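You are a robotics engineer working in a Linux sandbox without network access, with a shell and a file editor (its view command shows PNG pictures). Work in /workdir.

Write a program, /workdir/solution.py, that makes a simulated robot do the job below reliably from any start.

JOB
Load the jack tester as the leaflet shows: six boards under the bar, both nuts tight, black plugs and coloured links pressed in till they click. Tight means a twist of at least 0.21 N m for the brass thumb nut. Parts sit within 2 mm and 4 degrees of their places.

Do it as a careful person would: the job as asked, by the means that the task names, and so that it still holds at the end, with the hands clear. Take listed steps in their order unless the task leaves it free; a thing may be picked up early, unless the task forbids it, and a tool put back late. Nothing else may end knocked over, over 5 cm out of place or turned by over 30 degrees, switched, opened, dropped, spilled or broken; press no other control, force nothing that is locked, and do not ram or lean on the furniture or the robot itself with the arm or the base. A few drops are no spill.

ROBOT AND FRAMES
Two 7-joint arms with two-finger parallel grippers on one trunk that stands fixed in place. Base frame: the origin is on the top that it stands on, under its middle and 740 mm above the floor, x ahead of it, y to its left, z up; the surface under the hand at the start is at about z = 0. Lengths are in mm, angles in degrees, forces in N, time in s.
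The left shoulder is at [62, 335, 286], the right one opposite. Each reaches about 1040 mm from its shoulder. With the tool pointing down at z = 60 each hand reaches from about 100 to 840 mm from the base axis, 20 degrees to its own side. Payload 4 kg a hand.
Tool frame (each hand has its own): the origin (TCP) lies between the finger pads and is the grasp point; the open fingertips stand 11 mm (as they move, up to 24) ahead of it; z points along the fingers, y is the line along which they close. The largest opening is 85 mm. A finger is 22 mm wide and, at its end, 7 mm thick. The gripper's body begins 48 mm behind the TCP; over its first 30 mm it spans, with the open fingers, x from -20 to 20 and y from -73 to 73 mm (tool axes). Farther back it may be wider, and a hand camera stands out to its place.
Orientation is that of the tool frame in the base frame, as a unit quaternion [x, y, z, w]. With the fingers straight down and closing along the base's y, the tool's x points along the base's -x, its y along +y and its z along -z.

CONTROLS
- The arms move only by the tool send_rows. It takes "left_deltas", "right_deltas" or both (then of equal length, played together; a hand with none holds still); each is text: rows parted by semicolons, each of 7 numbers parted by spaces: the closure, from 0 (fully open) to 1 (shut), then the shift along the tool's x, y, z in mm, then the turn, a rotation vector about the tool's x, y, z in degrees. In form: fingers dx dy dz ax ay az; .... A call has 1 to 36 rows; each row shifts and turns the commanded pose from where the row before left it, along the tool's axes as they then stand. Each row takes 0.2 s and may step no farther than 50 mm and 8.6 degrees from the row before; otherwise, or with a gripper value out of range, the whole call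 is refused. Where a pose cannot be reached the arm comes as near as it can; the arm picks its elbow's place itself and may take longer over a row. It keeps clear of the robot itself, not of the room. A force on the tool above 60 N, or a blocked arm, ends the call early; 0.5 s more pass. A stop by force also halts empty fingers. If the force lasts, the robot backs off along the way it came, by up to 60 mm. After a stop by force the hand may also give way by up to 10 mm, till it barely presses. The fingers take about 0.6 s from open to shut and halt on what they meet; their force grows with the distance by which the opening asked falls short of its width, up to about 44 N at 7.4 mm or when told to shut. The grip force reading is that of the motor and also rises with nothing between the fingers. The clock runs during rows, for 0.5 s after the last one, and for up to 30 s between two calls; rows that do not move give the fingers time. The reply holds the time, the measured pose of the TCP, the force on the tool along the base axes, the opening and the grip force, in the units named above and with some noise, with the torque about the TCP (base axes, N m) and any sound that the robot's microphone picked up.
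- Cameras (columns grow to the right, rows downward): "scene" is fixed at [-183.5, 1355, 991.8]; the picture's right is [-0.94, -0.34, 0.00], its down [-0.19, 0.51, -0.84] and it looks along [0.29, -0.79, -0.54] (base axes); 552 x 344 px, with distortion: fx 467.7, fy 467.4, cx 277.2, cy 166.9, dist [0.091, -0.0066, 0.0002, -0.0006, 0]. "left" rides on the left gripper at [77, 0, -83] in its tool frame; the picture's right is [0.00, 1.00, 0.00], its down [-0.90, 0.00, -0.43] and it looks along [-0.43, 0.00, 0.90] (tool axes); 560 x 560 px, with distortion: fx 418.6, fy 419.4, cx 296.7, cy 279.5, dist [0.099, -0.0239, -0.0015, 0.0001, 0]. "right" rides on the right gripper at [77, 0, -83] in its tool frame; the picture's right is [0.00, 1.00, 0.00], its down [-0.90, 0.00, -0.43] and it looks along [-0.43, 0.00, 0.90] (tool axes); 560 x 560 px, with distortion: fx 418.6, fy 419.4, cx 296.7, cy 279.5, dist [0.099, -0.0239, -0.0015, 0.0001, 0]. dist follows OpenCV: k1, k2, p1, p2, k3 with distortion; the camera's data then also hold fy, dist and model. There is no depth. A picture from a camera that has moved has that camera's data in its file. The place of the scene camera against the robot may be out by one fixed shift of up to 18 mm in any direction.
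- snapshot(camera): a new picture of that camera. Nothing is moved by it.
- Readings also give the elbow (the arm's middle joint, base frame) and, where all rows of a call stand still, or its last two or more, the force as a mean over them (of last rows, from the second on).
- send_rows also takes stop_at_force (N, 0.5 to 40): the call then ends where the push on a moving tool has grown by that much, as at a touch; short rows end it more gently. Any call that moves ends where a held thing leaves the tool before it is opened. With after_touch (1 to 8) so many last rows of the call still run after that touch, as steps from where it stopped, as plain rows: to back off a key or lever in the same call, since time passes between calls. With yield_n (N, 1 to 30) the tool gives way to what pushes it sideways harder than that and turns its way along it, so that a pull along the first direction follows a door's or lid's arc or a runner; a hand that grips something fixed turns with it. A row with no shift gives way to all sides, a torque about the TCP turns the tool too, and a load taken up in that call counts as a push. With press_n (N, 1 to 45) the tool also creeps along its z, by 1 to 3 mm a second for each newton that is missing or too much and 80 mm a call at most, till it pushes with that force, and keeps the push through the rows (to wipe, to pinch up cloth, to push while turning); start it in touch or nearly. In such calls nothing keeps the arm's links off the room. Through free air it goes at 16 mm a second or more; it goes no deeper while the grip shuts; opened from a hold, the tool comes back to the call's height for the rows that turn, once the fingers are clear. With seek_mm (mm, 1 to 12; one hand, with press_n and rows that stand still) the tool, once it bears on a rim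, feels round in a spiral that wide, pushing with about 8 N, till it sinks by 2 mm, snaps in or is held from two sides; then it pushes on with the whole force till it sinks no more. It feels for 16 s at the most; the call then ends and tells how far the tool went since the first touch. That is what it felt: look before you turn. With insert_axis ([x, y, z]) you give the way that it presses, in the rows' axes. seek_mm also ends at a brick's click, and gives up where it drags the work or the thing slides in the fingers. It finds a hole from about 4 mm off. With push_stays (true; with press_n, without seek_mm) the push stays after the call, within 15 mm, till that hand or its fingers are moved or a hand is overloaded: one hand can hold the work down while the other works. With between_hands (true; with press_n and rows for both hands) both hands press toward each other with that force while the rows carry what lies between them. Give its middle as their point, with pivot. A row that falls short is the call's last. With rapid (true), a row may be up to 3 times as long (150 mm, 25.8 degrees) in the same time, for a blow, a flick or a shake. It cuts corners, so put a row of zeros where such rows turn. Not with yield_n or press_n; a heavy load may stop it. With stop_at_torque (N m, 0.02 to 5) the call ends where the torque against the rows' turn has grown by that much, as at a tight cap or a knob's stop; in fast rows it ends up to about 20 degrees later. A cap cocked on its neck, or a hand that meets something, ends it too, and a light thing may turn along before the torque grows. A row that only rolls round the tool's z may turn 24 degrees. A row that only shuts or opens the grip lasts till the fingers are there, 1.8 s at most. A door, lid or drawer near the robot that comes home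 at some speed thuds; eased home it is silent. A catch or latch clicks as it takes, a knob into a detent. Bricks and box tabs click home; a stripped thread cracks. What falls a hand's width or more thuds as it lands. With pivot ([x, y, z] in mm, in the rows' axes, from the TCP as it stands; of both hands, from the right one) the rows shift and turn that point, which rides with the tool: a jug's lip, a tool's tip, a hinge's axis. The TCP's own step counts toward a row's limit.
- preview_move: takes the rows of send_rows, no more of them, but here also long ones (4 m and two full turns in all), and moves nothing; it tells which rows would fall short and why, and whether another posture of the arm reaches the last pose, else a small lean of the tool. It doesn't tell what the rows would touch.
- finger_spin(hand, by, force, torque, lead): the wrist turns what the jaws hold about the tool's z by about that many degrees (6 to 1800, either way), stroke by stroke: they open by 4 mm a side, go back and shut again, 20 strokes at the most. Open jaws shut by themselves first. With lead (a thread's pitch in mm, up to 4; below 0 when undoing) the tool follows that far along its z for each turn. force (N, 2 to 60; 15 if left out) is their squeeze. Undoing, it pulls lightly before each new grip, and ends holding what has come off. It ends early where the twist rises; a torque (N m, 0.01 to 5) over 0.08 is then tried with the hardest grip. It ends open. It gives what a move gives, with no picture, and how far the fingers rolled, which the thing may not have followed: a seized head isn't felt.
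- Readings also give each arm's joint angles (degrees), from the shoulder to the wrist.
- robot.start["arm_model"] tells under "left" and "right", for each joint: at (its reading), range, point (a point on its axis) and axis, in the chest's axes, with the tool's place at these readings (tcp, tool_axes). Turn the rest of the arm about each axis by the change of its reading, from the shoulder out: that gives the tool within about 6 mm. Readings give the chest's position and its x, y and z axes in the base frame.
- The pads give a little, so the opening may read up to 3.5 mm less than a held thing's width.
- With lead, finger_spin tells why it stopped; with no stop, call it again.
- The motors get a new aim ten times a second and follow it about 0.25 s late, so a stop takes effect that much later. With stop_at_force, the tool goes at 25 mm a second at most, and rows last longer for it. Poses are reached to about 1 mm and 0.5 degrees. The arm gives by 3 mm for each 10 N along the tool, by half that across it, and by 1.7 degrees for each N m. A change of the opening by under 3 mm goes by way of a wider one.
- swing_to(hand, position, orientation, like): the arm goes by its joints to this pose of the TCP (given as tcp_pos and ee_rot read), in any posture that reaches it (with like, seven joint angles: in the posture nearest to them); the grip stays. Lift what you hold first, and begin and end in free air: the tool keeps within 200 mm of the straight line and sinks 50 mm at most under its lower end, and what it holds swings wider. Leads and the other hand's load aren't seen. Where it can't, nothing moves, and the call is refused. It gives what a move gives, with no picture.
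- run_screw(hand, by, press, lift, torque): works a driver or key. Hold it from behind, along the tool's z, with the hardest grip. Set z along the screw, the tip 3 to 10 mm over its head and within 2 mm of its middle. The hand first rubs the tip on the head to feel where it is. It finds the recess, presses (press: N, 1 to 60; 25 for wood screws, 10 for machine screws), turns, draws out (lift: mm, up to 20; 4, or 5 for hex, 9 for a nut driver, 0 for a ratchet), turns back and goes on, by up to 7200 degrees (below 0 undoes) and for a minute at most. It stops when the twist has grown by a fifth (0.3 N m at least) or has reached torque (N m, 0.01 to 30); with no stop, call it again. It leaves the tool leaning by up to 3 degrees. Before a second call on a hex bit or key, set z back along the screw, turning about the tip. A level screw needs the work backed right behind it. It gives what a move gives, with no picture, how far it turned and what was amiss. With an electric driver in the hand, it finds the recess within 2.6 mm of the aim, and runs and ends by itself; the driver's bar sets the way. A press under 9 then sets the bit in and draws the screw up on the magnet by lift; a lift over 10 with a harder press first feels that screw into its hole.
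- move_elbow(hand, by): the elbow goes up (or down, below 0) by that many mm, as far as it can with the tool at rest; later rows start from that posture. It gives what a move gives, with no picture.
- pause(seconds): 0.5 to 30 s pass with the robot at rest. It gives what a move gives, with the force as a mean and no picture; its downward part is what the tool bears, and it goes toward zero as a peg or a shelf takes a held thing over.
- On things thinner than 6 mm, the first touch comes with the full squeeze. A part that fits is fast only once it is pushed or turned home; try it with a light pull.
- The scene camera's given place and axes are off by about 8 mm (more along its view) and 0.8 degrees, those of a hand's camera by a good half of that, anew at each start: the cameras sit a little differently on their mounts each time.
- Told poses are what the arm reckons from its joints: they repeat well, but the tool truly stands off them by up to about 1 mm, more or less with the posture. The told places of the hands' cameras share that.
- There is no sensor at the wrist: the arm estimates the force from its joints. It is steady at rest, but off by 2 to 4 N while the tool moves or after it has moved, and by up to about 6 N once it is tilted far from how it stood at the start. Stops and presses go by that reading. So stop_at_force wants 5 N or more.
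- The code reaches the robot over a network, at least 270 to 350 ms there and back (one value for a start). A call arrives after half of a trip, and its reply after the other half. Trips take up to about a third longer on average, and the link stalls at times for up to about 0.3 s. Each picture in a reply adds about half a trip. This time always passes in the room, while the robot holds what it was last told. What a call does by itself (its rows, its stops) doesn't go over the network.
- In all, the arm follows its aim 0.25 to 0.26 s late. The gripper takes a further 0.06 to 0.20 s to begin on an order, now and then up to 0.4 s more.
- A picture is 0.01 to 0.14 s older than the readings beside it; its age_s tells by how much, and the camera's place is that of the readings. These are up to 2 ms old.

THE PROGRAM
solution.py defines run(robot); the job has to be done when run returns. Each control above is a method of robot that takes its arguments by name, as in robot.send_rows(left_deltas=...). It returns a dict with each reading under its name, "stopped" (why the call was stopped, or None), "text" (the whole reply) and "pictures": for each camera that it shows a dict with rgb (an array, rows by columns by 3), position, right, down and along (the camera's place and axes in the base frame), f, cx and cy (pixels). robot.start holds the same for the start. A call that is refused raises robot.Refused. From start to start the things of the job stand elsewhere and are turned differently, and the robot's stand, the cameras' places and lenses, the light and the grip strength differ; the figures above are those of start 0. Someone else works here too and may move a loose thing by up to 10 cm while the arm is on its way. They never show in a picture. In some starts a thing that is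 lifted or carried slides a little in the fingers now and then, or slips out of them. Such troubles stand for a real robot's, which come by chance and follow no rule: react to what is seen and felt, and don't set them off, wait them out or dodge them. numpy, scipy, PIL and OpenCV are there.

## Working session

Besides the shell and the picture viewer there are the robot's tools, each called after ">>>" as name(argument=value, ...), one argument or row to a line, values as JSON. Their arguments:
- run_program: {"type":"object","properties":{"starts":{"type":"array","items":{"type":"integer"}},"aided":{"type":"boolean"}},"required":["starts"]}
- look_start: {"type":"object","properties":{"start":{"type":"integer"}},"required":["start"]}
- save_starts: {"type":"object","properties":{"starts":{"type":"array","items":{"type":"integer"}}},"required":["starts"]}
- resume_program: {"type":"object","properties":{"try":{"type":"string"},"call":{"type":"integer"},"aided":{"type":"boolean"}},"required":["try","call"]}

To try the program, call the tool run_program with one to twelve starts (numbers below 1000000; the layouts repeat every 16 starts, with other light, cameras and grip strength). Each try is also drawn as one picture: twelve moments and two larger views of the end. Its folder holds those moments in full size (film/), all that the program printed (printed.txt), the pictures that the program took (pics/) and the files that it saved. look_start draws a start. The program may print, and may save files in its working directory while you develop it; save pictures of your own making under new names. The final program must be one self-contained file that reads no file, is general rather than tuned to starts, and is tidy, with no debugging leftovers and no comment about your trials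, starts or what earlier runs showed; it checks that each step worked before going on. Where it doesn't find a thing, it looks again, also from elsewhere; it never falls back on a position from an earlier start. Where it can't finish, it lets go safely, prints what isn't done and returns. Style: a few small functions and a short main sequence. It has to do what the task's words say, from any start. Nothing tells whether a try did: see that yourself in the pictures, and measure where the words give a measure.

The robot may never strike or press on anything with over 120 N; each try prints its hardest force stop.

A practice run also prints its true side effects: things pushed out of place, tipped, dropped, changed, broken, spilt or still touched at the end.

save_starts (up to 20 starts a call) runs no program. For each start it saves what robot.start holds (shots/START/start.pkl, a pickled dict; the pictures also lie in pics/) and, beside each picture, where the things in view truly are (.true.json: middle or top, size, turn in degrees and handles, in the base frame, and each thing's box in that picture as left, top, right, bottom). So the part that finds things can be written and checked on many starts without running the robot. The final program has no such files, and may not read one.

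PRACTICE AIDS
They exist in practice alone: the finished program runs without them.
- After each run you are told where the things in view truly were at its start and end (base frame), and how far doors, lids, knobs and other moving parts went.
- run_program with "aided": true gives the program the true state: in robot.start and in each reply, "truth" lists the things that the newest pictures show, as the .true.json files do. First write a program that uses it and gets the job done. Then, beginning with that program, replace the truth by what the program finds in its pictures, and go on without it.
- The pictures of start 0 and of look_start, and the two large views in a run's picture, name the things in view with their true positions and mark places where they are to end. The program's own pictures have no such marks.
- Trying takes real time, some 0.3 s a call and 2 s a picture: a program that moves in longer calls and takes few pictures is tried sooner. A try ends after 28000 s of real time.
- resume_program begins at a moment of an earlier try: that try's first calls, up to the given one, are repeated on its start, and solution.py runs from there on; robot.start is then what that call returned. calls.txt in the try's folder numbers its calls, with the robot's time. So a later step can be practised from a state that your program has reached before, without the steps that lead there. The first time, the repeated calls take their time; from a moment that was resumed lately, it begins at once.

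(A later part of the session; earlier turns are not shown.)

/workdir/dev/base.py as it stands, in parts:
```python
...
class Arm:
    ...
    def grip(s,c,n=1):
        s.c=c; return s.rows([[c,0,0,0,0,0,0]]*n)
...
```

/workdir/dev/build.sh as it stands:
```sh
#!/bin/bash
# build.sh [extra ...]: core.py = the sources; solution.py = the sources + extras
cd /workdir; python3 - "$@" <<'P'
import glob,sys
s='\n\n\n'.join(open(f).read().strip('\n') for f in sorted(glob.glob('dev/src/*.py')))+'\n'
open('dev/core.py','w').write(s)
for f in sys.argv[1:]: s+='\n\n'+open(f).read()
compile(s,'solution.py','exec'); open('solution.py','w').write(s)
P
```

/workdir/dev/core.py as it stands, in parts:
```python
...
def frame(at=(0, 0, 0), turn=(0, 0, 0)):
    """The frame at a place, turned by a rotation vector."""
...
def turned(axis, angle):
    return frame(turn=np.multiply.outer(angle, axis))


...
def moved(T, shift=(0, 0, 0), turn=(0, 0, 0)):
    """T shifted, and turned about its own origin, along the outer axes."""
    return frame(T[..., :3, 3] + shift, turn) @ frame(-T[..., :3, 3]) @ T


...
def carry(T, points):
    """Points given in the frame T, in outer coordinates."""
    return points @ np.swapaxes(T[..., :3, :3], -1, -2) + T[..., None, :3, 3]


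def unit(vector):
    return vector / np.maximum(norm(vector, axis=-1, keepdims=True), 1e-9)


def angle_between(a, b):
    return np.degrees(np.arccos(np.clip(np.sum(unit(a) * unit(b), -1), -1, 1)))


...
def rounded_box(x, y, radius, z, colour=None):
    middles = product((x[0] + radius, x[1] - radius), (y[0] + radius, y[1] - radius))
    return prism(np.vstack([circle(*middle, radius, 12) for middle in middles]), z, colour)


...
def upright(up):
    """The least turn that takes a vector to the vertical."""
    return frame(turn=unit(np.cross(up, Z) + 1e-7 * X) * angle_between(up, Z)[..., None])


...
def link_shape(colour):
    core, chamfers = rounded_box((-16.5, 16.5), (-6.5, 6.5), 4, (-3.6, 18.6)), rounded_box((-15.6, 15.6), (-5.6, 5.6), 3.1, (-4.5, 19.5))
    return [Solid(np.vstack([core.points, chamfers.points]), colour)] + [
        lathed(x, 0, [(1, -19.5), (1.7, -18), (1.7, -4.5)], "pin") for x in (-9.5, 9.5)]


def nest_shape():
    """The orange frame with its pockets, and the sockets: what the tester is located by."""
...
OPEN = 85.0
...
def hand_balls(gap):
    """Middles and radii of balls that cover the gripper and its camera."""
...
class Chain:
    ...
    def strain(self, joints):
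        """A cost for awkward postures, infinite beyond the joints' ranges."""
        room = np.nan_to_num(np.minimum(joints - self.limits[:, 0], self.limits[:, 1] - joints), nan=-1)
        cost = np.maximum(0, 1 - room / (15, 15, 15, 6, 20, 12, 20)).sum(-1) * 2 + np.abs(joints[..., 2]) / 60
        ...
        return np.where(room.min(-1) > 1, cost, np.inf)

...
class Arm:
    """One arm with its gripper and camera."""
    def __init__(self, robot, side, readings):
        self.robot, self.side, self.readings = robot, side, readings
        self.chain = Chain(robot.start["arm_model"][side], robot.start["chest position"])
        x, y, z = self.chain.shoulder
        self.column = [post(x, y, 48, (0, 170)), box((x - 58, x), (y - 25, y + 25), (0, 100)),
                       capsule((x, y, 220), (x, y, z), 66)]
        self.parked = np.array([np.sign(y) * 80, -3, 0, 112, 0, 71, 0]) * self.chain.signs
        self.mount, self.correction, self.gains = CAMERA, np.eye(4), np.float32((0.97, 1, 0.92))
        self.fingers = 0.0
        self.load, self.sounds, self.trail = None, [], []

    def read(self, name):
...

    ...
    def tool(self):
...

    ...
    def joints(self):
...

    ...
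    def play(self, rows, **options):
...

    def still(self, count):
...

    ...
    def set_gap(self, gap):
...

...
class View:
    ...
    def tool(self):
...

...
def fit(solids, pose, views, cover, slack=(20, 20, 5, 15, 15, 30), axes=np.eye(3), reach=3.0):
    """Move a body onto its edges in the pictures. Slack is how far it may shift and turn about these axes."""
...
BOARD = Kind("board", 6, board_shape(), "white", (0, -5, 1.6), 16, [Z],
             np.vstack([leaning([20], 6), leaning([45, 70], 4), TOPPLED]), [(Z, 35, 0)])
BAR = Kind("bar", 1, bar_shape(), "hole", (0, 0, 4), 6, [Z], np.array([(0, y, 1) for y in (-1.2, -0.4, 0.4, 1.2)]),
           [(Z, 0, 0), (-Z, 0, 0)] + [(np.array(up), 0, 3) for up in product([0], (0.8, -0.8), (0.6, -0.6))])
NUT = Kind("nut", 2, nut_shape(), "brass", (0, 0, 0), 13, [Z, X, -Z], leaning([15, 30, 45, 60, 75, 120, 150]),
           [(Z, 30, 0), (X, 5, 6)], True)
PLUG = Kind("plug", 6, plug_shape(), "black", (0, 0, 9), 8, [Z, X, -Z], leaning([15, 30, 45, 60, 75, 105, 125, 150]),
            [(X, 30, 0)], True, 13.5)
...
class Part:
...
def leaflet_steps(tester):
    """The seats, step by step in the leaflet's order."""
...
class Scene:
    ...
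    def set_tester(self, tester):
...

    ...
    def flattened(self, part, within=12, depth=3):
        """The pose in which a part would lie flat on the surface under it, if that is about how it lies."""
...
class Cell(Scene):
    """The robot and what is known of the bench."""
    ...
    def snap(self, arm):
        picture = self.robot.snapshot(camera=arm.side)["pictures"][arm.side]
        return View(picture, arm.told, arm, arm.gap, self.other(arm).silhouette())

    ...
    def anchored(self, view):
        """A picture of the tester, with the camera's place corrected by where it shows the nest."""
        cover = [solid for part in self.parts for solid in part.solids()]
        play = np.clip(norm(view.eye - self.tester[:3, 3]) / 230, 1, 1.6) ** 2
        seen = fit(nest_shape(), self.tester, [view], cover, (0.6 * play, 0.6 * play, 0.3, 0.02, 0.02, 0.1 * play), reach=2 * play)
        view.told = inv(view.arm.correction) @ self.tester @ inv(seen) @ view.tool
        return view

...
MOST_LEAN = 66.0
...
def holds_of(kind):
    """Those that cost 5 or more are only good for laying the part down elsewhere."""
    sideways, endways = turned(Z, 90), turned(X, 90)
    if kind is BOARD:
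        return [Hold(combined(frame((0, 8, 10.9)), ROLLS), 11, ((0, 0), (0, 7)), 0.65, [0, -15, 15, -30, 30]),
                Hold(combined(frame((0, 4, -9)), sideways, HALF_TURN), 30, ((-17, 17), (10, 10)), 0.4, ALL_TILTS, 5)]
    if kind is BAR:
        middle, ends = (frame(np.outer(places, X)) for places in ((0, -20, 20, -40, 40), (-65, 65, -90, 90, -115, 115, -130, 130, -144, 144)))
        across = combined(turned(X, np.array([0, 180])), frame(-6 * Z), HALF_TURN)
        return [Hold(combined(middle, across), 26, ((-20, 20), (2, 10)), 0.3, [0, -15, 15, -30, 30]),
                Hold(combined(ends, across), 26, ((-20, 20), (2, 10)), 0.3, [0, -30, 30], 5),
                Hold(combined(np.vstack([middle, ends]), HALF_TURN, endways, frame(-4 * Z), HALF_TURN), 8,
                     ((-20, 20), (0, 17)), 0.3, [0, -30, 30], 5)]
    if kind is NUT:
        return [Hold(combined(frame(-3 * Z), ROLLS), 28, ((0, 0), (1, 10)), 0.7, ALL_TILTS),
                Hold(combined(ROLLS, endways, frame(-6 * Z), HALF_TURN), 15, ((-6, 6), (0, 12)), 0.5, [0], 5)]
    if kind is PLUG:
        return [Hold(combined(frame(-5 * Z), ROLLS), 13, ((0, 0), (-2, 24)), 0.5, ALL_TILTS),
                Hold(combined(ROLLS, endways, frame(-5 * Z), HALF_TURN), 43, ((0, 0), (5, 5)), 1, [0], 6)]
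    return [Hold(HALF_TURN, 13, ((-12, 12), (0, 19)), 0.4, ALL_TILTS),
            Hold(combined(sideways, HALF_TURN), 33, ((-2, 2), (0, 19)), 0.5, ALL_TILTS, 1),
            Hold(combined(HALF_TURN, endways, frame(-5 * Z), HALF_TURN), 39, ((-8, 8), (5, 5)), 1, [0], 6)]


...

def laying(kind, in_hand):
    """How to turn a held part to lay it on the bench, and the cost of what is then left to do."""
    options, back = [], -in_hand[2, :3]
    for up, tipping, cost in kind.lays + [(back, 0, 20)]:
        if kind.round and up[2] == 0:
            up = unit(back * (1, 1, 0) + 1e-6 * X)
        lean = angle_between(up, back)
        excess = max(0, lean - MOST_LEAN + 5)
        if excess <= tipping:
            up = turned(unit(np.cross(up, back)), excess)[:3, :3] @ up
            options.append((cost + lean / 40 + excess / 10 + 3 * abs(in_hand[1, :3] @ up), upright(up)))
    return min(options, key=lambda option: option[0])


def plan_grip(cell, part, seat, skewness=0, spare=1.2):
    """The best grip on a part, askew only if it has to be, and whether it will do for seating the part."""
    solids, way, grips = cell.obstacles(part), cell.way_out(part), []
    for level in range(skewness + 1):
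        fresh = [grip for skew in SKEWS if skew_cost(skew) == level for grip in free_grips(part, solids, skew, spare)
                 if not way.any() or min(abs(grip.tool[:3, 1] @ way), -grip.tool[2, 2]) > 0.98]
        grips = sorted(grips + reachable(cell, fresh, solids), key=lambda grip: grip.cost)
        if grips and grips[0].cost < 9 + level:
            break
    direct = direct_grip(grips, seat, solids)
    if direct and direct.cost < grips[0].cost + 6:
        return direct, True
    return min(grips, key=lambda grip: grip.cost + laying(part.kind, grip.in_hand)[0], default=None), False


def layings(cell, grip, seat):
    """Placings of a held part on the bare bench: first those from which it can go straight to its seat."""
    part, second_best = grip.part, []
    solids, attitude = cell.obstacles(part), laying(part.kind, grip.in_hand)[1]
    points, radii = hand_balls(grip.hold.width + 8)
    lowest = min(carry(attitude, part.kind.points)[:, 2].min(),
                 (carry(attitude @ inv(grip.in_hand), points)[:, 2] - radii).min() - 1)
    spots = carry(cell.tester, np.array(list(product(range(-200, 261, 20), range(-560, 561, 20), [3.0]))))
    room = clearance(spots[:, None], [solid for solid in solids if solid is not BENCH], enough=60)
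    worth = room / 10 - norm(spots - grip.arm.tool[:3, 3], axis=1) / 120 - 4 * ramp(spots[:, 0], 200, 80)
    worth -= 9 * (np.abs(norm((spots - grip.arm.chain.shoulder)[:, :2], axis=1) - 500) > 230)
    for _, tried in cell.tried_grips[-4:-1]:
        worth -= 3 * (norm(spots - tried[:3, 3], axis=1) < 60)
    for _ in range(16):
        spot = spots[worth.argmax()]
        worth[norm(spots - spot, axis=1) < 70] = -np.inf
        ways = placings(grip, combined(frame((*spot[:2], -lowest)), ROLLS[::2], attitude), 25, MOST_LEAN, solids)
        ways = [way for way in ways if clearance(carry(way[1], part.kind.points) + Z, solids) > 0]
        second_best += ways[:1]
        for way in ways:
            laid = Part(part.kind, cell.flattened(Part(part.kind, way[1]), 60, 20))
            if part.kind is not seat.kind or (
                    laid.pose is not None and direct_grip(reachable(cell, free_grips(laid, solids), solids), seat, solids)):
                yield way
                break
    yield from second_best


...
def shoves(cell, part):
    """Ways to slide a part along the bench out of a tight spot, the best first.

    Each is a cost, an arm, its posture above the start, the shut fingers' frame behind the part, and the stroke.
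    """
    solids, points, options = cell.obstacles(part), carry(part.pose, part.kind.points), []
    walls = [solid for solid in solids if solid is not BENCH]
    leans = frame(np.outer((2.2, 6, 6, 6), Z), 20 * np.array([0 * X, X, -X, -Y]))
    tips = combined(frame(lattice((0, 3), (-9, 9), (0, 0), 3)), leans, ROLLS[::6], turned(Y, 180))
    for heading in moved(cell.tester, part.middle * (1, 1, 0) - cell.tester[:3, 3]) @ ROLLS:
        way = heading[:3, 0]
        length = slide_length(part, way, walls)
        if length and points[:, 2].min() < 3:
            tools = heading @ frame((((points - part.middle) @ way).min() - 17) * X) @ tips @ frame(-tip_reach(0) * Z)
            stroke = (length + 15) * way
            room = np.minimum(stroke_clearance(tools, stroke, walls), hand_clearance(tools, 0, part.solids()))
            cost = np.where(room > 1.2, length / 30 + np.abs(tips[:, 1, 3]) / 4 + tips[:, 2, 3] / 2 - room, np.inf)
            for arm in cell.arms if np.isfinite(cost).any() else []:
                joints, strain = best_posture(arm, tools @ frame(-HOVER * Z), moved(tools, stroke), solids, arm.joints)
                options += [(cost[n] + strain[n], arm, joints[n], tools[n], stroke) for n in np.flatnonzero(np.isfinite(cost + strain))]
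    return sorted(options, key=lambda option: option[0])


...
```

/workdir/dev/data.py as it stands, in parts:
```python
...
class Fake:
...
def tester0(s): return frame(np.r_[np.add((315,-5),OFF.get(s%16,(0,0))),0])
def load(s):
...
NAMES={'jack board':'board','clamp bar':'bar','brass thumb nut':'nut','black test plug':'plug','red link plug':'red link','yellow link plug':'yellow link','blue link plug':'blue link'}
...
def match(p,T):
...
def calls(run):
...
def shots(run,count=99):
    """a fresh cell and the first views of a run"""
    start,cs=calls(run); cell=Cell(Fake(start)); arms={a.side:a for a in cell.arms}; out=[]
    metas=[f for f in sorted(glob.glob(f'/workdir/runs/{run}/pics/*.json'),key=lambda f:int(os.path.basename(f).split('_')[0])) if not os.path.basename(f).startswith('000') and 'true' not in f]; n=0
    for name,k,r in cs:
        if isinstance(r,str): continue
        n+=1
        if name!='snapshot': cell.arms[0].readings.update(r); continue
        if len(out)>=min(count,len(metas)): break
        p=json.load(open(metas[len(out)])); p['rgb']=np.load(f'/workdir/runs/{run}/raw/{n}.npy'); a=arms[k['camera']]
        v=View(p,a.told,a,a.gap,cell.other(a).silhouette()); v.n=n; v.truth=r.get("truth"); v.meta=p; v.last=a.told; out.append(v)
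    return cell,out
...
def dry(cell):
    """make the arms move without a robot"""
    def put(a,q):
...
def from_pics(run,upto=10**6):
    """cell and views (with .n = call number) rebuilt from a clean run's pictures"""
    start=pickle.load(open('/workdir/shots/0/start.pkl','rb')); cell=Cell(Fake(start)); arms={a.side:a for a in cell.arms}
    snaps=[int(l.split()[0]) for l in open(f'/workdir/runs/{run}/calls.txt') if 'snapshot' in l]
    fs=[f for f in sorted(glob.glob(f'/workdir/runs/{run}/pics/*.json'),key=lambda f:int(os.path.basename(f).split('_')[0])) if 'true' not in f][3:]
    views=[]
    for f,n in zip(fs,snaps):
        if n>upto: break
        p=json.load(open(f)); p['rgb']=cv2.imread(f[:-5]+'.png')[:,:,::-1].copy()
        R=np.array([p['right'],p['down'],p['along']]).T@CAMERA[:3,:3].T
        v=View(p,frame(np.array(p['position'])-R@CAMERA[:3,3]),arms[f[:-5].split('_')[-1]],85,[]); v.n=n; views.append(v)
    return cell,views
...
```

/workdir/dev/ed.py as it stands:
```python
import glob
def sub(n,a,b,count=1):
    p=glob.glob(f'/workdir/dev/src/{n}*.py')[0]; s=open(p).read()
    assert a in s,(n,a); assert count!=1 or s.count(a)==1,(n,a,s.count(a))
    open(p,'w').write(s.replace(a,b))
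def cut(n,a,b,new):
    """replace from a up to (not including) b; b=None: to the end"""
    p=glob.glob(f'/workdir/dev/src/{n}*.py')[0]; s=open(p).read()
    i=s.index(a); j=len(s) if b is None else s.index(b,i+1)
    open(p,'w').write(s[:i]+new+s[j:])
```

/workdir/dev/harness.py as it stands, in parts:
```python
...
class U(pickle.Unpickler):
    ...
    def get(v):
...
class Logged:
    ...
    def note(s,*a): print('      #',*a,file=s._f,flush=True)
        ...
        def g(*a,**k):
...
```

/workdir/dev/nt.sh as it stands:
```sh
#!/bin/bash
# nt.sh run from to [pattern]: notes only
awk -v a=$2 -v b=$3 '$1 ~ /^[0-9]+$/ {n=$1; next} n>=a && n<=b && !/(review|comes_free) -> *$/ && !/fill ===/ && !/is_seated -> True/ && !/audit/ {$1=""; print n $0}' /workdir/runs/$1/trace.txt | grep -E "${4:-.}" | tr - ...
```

```bash
cd /workdir/dev; cat src/10_geometry.py
```

```text
"""Load the jack tester: six boards, the clamp bar, two thumb nuts, six test plugs, three links.

The hand cameras are calibrated on the tester. Parts are found by fitting their shapes to the
pictures, and every grip is planned against a model of the bench. Lengths are in mm, angles in
degrees, forces in N. A frame is a 4 x 4 matrix; most helpers also take stacks of frames.
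"""
import re
from contextlib import suppress
from dataclasses import dataclass, field, replace
from functools import cached_property, lru_cache
from itertools import combinations, islice, product

import cv2
import numpy as np
from numpy.linalg import inv, norm
from scipy.sparse.csgraph import dijkstra
from scipy.spatial import ConvexHull
from scipy.spatial.transform import Rotation

X, Y, Z = np.eye(3)


class Setback(Exception):
    """A step did not work out."""


class NoWay(Setback):
    """An arm cannot get to where it should go."""


# ---------------------------------------------------------------- geometry

def frame(at=(0, 0, 0), turn=(0, 0, 0)):
    """The frame at a place, turned by a rotation vector."""
    at, turn = np.broadcast_arrays(np.asarray(at, float), np.asarray(turn, float))
    T = np.tile(np.eye(4), at.shape[:-1] + (1, 1))
    axes = Rotation.from_rotvec(np.radians(turn).reshape(-1, 3)).as_matrix()
    T[..., :3, :3], T[..., :3, 3] = axes.reshape(at.shape + (3,)), at
    return T


def turned(axis, angle):
    return frame(turn=np.multiply.outer(angle, axis))


ROLLS, HALF_TURN = turned(Z, np.arange(0, 360, 15)), turned(Z, np.array([0, 180]))


def moved(T, shift=(0, 0, 0), turn=(0, 0, 0)):
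    """T shifted, and turned about its own origin, along the outer axes."""
    return frame(T[..., :3, 3] + shift, turn) @ frame(-T[..., :3, 3]) @ T


def offset(A, B):
    """The shift and the turn that take A to B, as moved() wants them."""
    turn = Rotation.from_matrix(B[:3, :3] @ A[:3, :3].T).as_rotvec(degrees=True)
    return B[:3, 3] - A[:3, 3], turn


def combined(*stacks):
    """Every product of one frame from each stack."""
    result = np.eye(4)[None]
    for stack in stacks:
        result = (result[:, None] @ np.reshape(stack, (-1, 4, 4))).reshape(-1, 4, 4)
    return result


def carry(T, points):
    """Points given in the frame T, in outer coordinates."""
    return points @ np.swapaxes(T[..., :3, :3], -1, -2) + T[..., None, :3, 3]


def unit(vector):
    return vector / np.maximum(norm(vector, axis=-1, keepdims=True), 1e-9)


def angle_between(a, b):
    return np.degrees(np.arccos(np.clip(np.sum(unit(a) * unit(b), -1), -1, 1)))


class Solid:
    """A convex body of one colour."""

    def __init__(self, points, colour=None, planes=None):
        self.points, self.colour = np.asarray(points, float), colour
        if planes is None:
            planes = np.unique(ConvexHull(self.points).equations.round(5), axis=0)
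        self.planes = planes
        self.low, self.high = self.points.min(0), self.points.max(0)

    def at(self, T):
        return Solid(carry(T, self.points), self.colour, self.planes @ inv(T))

    def distance(self, points):
        return (points @ self.planes[:, :3].T + self.planes[:, 3]).max(-1)


def placed(solids, T):
    return [solid.at(T) for solid in solids]


def prism(corners, z, colour=None):
    return Solid([(x, y, height) for x, y in corners for height in z], colour)


def box(x, y, z, colour=None):
    return prism(product(x, y), z, colour)


def circle(x, y, radius, corners=20):
    angles = np.arange(corners) * 2 * np.pi / corners
    return np.c_[x + radius * np.cos(angles), y + radius * np.sin(angles)]


def rounded_box(x, y, radius, z, colour=None):
    middles = product((x[0] + radius, x[1] - radius), (y[0] + radius, y[1] - radius))
    return prism(np.vstack([circle(*middle, radius, 12) for middle in middles]), z, colour)


def lathed(x, y, profile, colour=None):
    """An upright round body from (radius, height) pairs."""
    corners = 20 if max(profile)[0] > 3 else 12
    return Solid([(*p, z) for radius, z in profile for p in circle(x, y, radius, corners)], colour)


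def post(x, y, radius, z, colour=None):
    return lathed(x, y, [(radius, height) for height in z], colour)


def capsule(a, b, radius):
    ball = 1.08 * radius * unit(np.array([p for p in product((-1, 0, 1), repeat=3) if any(p)]))
    return Solid(np.vstack([ball + a, ball + b]))


def lattice(x, y, z, step):
    """Points that cover the faces of a box."""
    ticks = [np.linspace(a, b, int(np.ceil(abs(b - a) / step)) + 1) for a, b in (x, y, z)]
    points = np.array(list(product(*ticks)))
    return points[((points == points[0]) | (points == points[-1])).any(1)]


def clearance(points, solids, radii=0.0, enough=20.0):
    """For each set of points (or balls) the gap to the nearest solid, at most `enough`."""
    flat = points.reshape(-1, 3)
    radii = np.broadcast_to(radii, points.shape[:-1]).ravel()
    gaps = np.full(len(flat), float(enough))
    if len(flat):
        reach = radii + enough
        low, high = (flat - reach[:, None]).T.copy(), (flat + reach[:, None]).T.copy()
        least, most = low.min(1), high.max(1)
        for solid in solids:
            if (solid.low > most).any() or (solid.high < least).any():
                continue
            near = np.flatnonzero((low[2] < solid.high[2]) & (low[1] < solid.high[1]) & (high[1] > solid.low[1]))
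            near = near[(low[0, near] < solid.high[0]) & (high[0, near] > solid.low[0])]
            gaps[near] = np.minimum(gaps[near], solid.distance(flat[near]) - radii[near])
    return gaps.reshape(points.shape[:-1]).min(-1)


def first_hits(eye, points, solids):
    """Where each ray from the eye enters each solid: 1 is at its point, inf is a miss."""
    planes = np.vstack([solid.planes for solid in solids]).astype(np.float32)
    starts = np.cumsum([0] + [len(solid.planes) for solid in solids[:-1]])
    rate = planes[:, :3] @ (points - eye).T.astype(np.float32)
    rate[np.abs(rate) < 1e-9] = 1e-9
    cut = -(planes[:, :3] @ eye + planes[:, 3]).astype(np.float32)[:, None] / rate
    ends = list(starts[1:]) + [len(planes)]
    entering, leaving = np.where(rate < 0, cut, 0), np.where(rate > 0, cut, np.inf)
    enter = np.array([entering[a:b].max(0) for a, b in zip(starts, ends)])
    leave = np.array([leaving[a:b].min(0) for a, b in zip(starts, ends)])
    return np.where(enter < leave, enter, np.inf).T


def hidden(eye, points, solids):
    """Which points lie behind a solid, seen from the eye."""
    if not len(points):
        return np.zeros(0, bool)
    middle, spread = (points.min(0) + points.max(0)) / 2, np.ptp(points, axis=0) / 2
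    cuts = (np.array([(solid.low - spread, solid.high + spread) for solid in solids]) - eye) / (middle - eye + 1e-9)
    crossed = np.maximum(cuts.min(1).max(1), 0) < np.minimum(cuts.max(1).min(1), 1)
    near = [solid for solid, on_the_way in zip(solids, crossed) if on_the_way]
    return first_hits(eye, points, near or solids[:1]).min(1) < 1 - 3 / norm(points - eye, axis=1)


def directions(count):
    """Unit vectors spread evenly over the sphere."""
    z, angle = 1 - (2 * np.arange(count) + 1) / count, np.arange(count) * np.pi * (3 - 5 ** 0.5)
    return np.c_[np.sqrt(1 - z * z) * np.cos(angle), np.sqrt(1 - z * z) * np.sin(angle), z]


def upright(up):
    """The least turn that takes a vector to the vertical."""
    return frame(turn=unit(np.cross(up, Z) + 1e-7 * X) * angle_between(up, Z)[..., None])
```

```bash
cd /workdir/dev; cat > lint.py <<'E'
import ast,re
s=open('/workdir/dev/core.py').read(); t=ast.parse(s)
for n in ast.walk(t):
    if isinstance(n,(ast.FunctionDef,ast.ClassDef)):
        if len(re.findall(r'\b'+n.name+r'\b',s))<2 and not n.name.startswith('__') and n.name!='run': print('unused',n.name)
        if isinstance(n,ast.FunctionDef) and n.end_lineno-n.lineno>32: print('long',n.name,n.end_lineno-n.lineno)
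    if isinstance(n,ast.Name) and isinstance(n.ctx,ast.Store) and n.id!='_' and len(re.findall(r'\b'+n.id+r'\b',s))<2: print('unused',n.id)
for i,l in enumerate(s.split('\n')):
    if len(l)>130: print('wide',i+1,len(l),l.strip()[:70])
print(s.count('\n'),'lines')
E
cat > sb.sh <<'E'
#!/bin/bash
# sb.sh BATCH: setbacks
for d in $(ls -v ../runs | grep ^$1); do echo "${d#*start}: $(./nt.sh $d 0 9999 'PRINT' | sed 's/PRINT Trying again: //; s/the //g; s/fingers did not get/miss/; s/there is no room to grip/noroom/; s/slipped out of fingers/SLIP/; s/is where one was expected/gone/; s/PRINT The tester is//' | awk '{k=$2" "$3" "$4; if(k!=p) printf " | %s",$0; else printf "+"; p=k}' | cut -c1-420)"; done
E
chmod +x sb.sh
cat > x_drop.py <<'E'

_put_in, _swing, _watch = put_in, Arm.swing, watch_load
_D = {'pending': False, 'done': set(), 'rng': None}
def _drop(arm):
    _D['pending'] = False
    note('INJECT', arm.load.part.kind.name, arm.load.part.middle)
    arm.set_gap(min(arm.gap + 14, OPEN)); arm.play(arm.still(2)); arm.set_gap(0)
def put_in(cell, arm, seat):
    if _D['rng'] is None:
        _D['rng'] = np.random.default_rng(int(abs(cell.tester[0, 3]) * 1e6))
    if id(seat) not in _D['done']:
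        _D['done'].add(id(seat))
        _D['pending'] = _D['rng'].random() < {BOARD: 0.25, BAR: 0.6, NUT: 0.6, PLUG: 0.35}.get(seat.kind, 0.5)
    return _put_in(cell, arm, seat)
def _sw(arm, start, goal):
    if arm.load and _D['pending'] and _D['rng'].random() < 0.75:
        _D['pending'] = False
        _swing(arm, start, start + (goal - start) * min(1, _D['rng'].uniform(0.3, 1.1)))
        _drop(arm)
        start = arm.joints
    return _swing(arm, start, goal)
Arm.swing = _sw
def watch_load(cell, arm):
    if _D['pending']:
        _drop(arm)
    return _watch(cell, arm)
E
cat > endtruth.py <<'E'
"""truth of the last pictures of aided harness runs, against the seats"""
from data import *
for d in sorted(glob.glob(f'/workdir/runs/{sys.argv[1]}_*')):
    run=os.path.basename(d); s=int(run[9:]); _,cs=calls(run)
    T=[t for n,k,r in [c for c in cs if c[0]=='snapshot'][-3:] for t in r['truth'] if t['name'] in NAMES]; worst=0; miss=[]
    for seat in sum(leaflet_steps(tester0(s)),[]):
        t,e=match(Part(seat.kind,seat.poses[0]),T)
        if e>2: miss.append((seat.kind.name,round(e,1)))
        else: worst=max(worst,e)
    print(s,f'worst {worst:.1f}',miss,'snaps',sum(1 for c in cs if isinstance(c[2],dict) and c[2].get('heard')=='snap'),{c[2].get('heard') for c in cs if isinstance(c[2],dict)}-{None,'snap'})
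E
cat > crop.py <<'E'
"""crop.py run x y z half [first last] [max]: crops round a place from a run's pictures -> view/a.jpg"""
import sys,glob,json,os,re,cv2,numpy as np
run=sys.argv[1]; P=np.array(list(map(float,sys.argv[2:5]))); half=float(sys.argv[5])
a,b=(int(sys.argv[6]),int(sys.argv[7])) if len(sys.argv)>7 else (0,10**6); mx=int(sys.argv[8]) if len(sys.argv)>8 else 18
far=float(os.environ.get('FAR',260)); S=int(os.environ.get('S',200))
ims=[]
snaps=[int(l.split()[0]) for l in open(f'/workdir/runs/{run}/calls.txt') if 'snapshot' in l]
fs=[f for f in sorted(glob.glob(f'/workdir/runs/{run}/pics/*.json'),key=lambda f:int(os.path.basename(f).split('_')[0])) if 'true' not in f][3:]
print(len(fs),len(snaps))
for f,n in zip(fs,snaps):
    if not a<=n<=b or 'true' in f: continue
    c=json.load(open(f)); d=P-np.array(c['position']); z=d@np.array(c['along'])
    if z<30 or z>far: continue
    u=c['f']*(d@np.array(c['right']))/z+c['cx']; v=c['f']*(d@np.array(c['down']))/z+c['cy']
    if not(100<u<480 and 80<v<420): continue
    r=half*c['f']/z; M=np.array([[S/2/r,0,S/2-u*S/2/r],[0,S/2/r,S/2-v*S/2/r]])
    im=cv2.warpAffine(cv2.imread(f[:-5]+'.png'),M,(S,S),flags=cv2.INTER_CUBIC)
    im=np.uint8(255*(im/255.)**0.75)
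    cv2.putText(im,f'c{n} '+os.path.basename(f)[:-5],(3,14),0,0.45,(0,255,255),1); ims.append(im)
print(len(ims))
if len(ims)>mx: ims=[ims[int(i)] for i in np.linspace(0,len(ims)-1,mx)]
cols=min(len(ims),1200//S)
while len(ims)%cols: ims.append(ims[0]*0)
cv2.imwrite('/workdir/view/a.jpg',np.vstack([np.hstack(ims[i:i+cols]) for i in range(0,len(ims),cols)]))
E
python3 - <<'E'
from ed import *
sub('70','''        middle, ends = (frame(np.outer(places, X)) for places in ((0, -20, 20, -40, 40), (-65, 65, -90, 90, -115, 115, -130, 130, -144, 144)))
''','''        middle, ends = frame(np.outer((0, -20, 20, -40, 40), X)), frame(np.outer(np.outer((65, 90, 115, 130, 144), (-1, 1)), X))
''')
E
./build.sh; python3 lint.py
```

```text
wide 236 137 core, chamfers = rounded_box((-16.5, 16.5), (-6.5, 6.5), 4, (-3.6, 18.
wide 1286 131 seen = fit(nest_shape(), self.tester, [view], cover, (0.6 * play, 0.6 
wide 1741 136 options += [(cost[n] + strain[n], arm, joints[n], tools[n], stroke) fo
2085 lines
```

```bash
cd /workdir/dev; python3 - <<'E'
from ed import *
sub('20','''    core, chamfers = rounded_box((-16.5, 16.5), (-6.5, 6.5), 4, (-3.6, 18.6)), rounded_box((-15.6, 15.6), (-5.6, 5.6), 3.1, (-4.5, 19.5))
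''','''    core = rounded_box((-16.5, 16.5), (-6.5, 6.5), 4, (-3.6, 18.6))
    chamfers = rounded_box((-15.6, 15.6), (-5.6, 5.6), 3.1, (-4.5, 19.5))
''')
sub('60','''        seen = fit(nest_shape(), self.tester, [view], cover, (0.6 * play, 0.6 * play, 0.3, 0.02, 0.02, 0.1 * play), reach=2 * play)
''','''        slack = 0.6 * play, 0.6 * play, 0.3, 0.02, 0.02, 0.1 * play
        seen = fit(nest_shape(), self.tester, [view], cover, slack, reach=2 * play)
''')
sub('70','''                options += [(cost[n] + strain[n], arm, joints[n], tools[n], stroke) for n in np.flatnonzero(np.isfinite(cost + strain))]
''','''                total = cost + strain
                options += [(total[n], arm, joints[n], tools[n], stroke) for n in np.flatnonzero(np.isfinite(total))]
''')
E
./build.sh; python3 lint.py; cat > t_up.py <<'E'
from data import *
cell=Cell(Fake(pickle.load(open('/workdir/shots/0/start.pkl','rb')))); cell.set_tester(tester0(0)); put=dry(cell)
for seats in cell.steps[:3]:
    for s in seats: s.part=Part(s.kind,s.poses[0],seated=True); cell.parts.append(s.part)
seat=cell.steps[3][2]
for xyz in ((-120,-9,21.3),(-90,60,21.3),(30,40,57.3),(98,0,21.3),(0,-250,38.3)):
    p=Part(PLUG,cell.tester@frame(xyz,180*X)); cell.parts.append(p)
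    print(xyz,'flat',cell.flattened(p)[2,3]); g,d=plan_grip(cell,p,seat,4)
    print('  ',g and (g.arm.side,round(g.cost,1),(g.tool-p.pose)[:3,3],g.tool[:3,2],g.hold.width),d)
    put(g.arm,g.joints); w=next(layings(cell,g,seat)); print('   lay',w[1][:3,3],w[1][:3,2])
    cell.parts.remove(p)
E
python3 t_up.py; cmp core.py ../solution.py && mkdir -p ../keep/src_039 && cp src/* ../keep/src_039/
```

```text
2088 lines
(-120, -9, 21.3) flat 21.299999999999997
   ('left', np.float64(1.0), array([6.62, 0.  , 6.5 ]), array([-0.5 , -0.  , -0.87]), 13) False
   lay [175.   -85.    40.68] [ 0.87  0.5  -0.  ]
(-90, 60, 21.3) flat 21.299999999999997
   ('right', np.float64(1.9), array([-3.43,  0.  ,  6.27]), array([ 0.26, -0.  , -0.97]), 13) False
   lay [215.   375.    17.45] [ 0.    0.97 -0.24]
(30, 40, 57.3) flat 57.3
   ('left', np.float64(0.7), array([5.74, 3.31, 6.5 ]), array([-0.43, -0.25, -0.87]), 13) False
   lay [175.    55.    40.68] [-0.  1. -0.]
(98, 0, 21.3) flat 21.299999999999997
   ('right', np.float64(2.0), array([-6.62, -0.  , 13.72]), array([ 0.5 ,  0.  , -0.87]), 13) False
   lay [175.    75.    15.94] [ 0.87 -0.5  -0.  ]
(0, -250, 38.3) flat 38.3
   ('left', np.float64(0.8), array([4.68, 4.68, 6.5 ]), array([-0.35, -0.35, -0.87]), 13) False
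   lay [ 175.   -125.     40.68] [-0.26 -0.97  0.  ]
```

```bash
cd /workdir/dev; python3 - <<'E'
from ed import *
cut('70','def laying(','def plan_grip','''def laying(grip):
    """The cost of laying a held part on the bench and going on from there, and its pose as it is let go."""
    kind, back, options = grip.part.kind, -grip.in_hand[2, :3], []
    balls, radii = hand_balls(grip.hold.width + 8)
    for up, tipping, cost in kind.lays + [(back, 0, 20)]:
        if kind.round and up[2] == 0:
            up = unit(back * (1, 1, 0) + 1e-6 * X)
        lean = angle_between(up, back)
        excess = max(0, lean - MOST_LEAN + 5)
        if excess <= tipping:
            pose = upright(turned(unit(np.cross(up, back)), excess)[:3, :3] @ up)
            tool, lowest = pose @ inv(grip.in_hand), carry(pose, kind.points)[:, 2].min()
            fall = max(0, lowest + 1 - (carry(tool, balls)[:, 2] - radii).min())
            options.append((cost + lean / 40 + (excess + fall) / 10 + 3 * abs(tool[2, 1]), moved(pose, (fall - lowest) * Z)))
    return min(options, key=lambda option: option[0])


''')
sub('70','laying(part.kind, grip.in_hand)[0]','laying(grip)[0]')
sub('70','''laying(part.kind, grip.in_hand)[1]
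    points, radii = hand_balls(grip.hold.width + 8)
    lowest = min(carry(attitude, part.kind.points)[:, 2].min(),
                 (carry(attitude @ inv(grip.in_hand), points)[:, 2] - radii).min() - 1)
''','''laying(grip)[1]
''')
sub('70','frame((*spot[:2], -lowest))','frame(spot * (1, 1, 0))')
E
./build.sh; python3 lint.py; python3 t_up.py | grep lay; grep -n "laying(" src/*; cmp core.py ../solution.py && cp src/* ../keep/src_039/
```

```text
2088 lines
   lay [ 175.   -125.     15.94] [0.97 0.26 0.  ]
   lay [ 175.   -105.     17.45] [ 0.84  0.49 -0.24]
   lay [175.   -65.    15.94] [0.87 0.5  0.  ]
   lay [175.   -85.    15.94] [ 0.87  0.5  -0.  ]
   lay [ 175.   -125.     15.94] [0.87 0.5  0.  ]
src/70_plan.py:165:def laying(grip):
src/70_plan.py:194:    return min(grips, key=lambda grip: grip.cost + laying(grip)[0], default=None), False
src/70_plan.py:200:    solids, attitude = cell.obstacles(part), laying(grip)[1]
```

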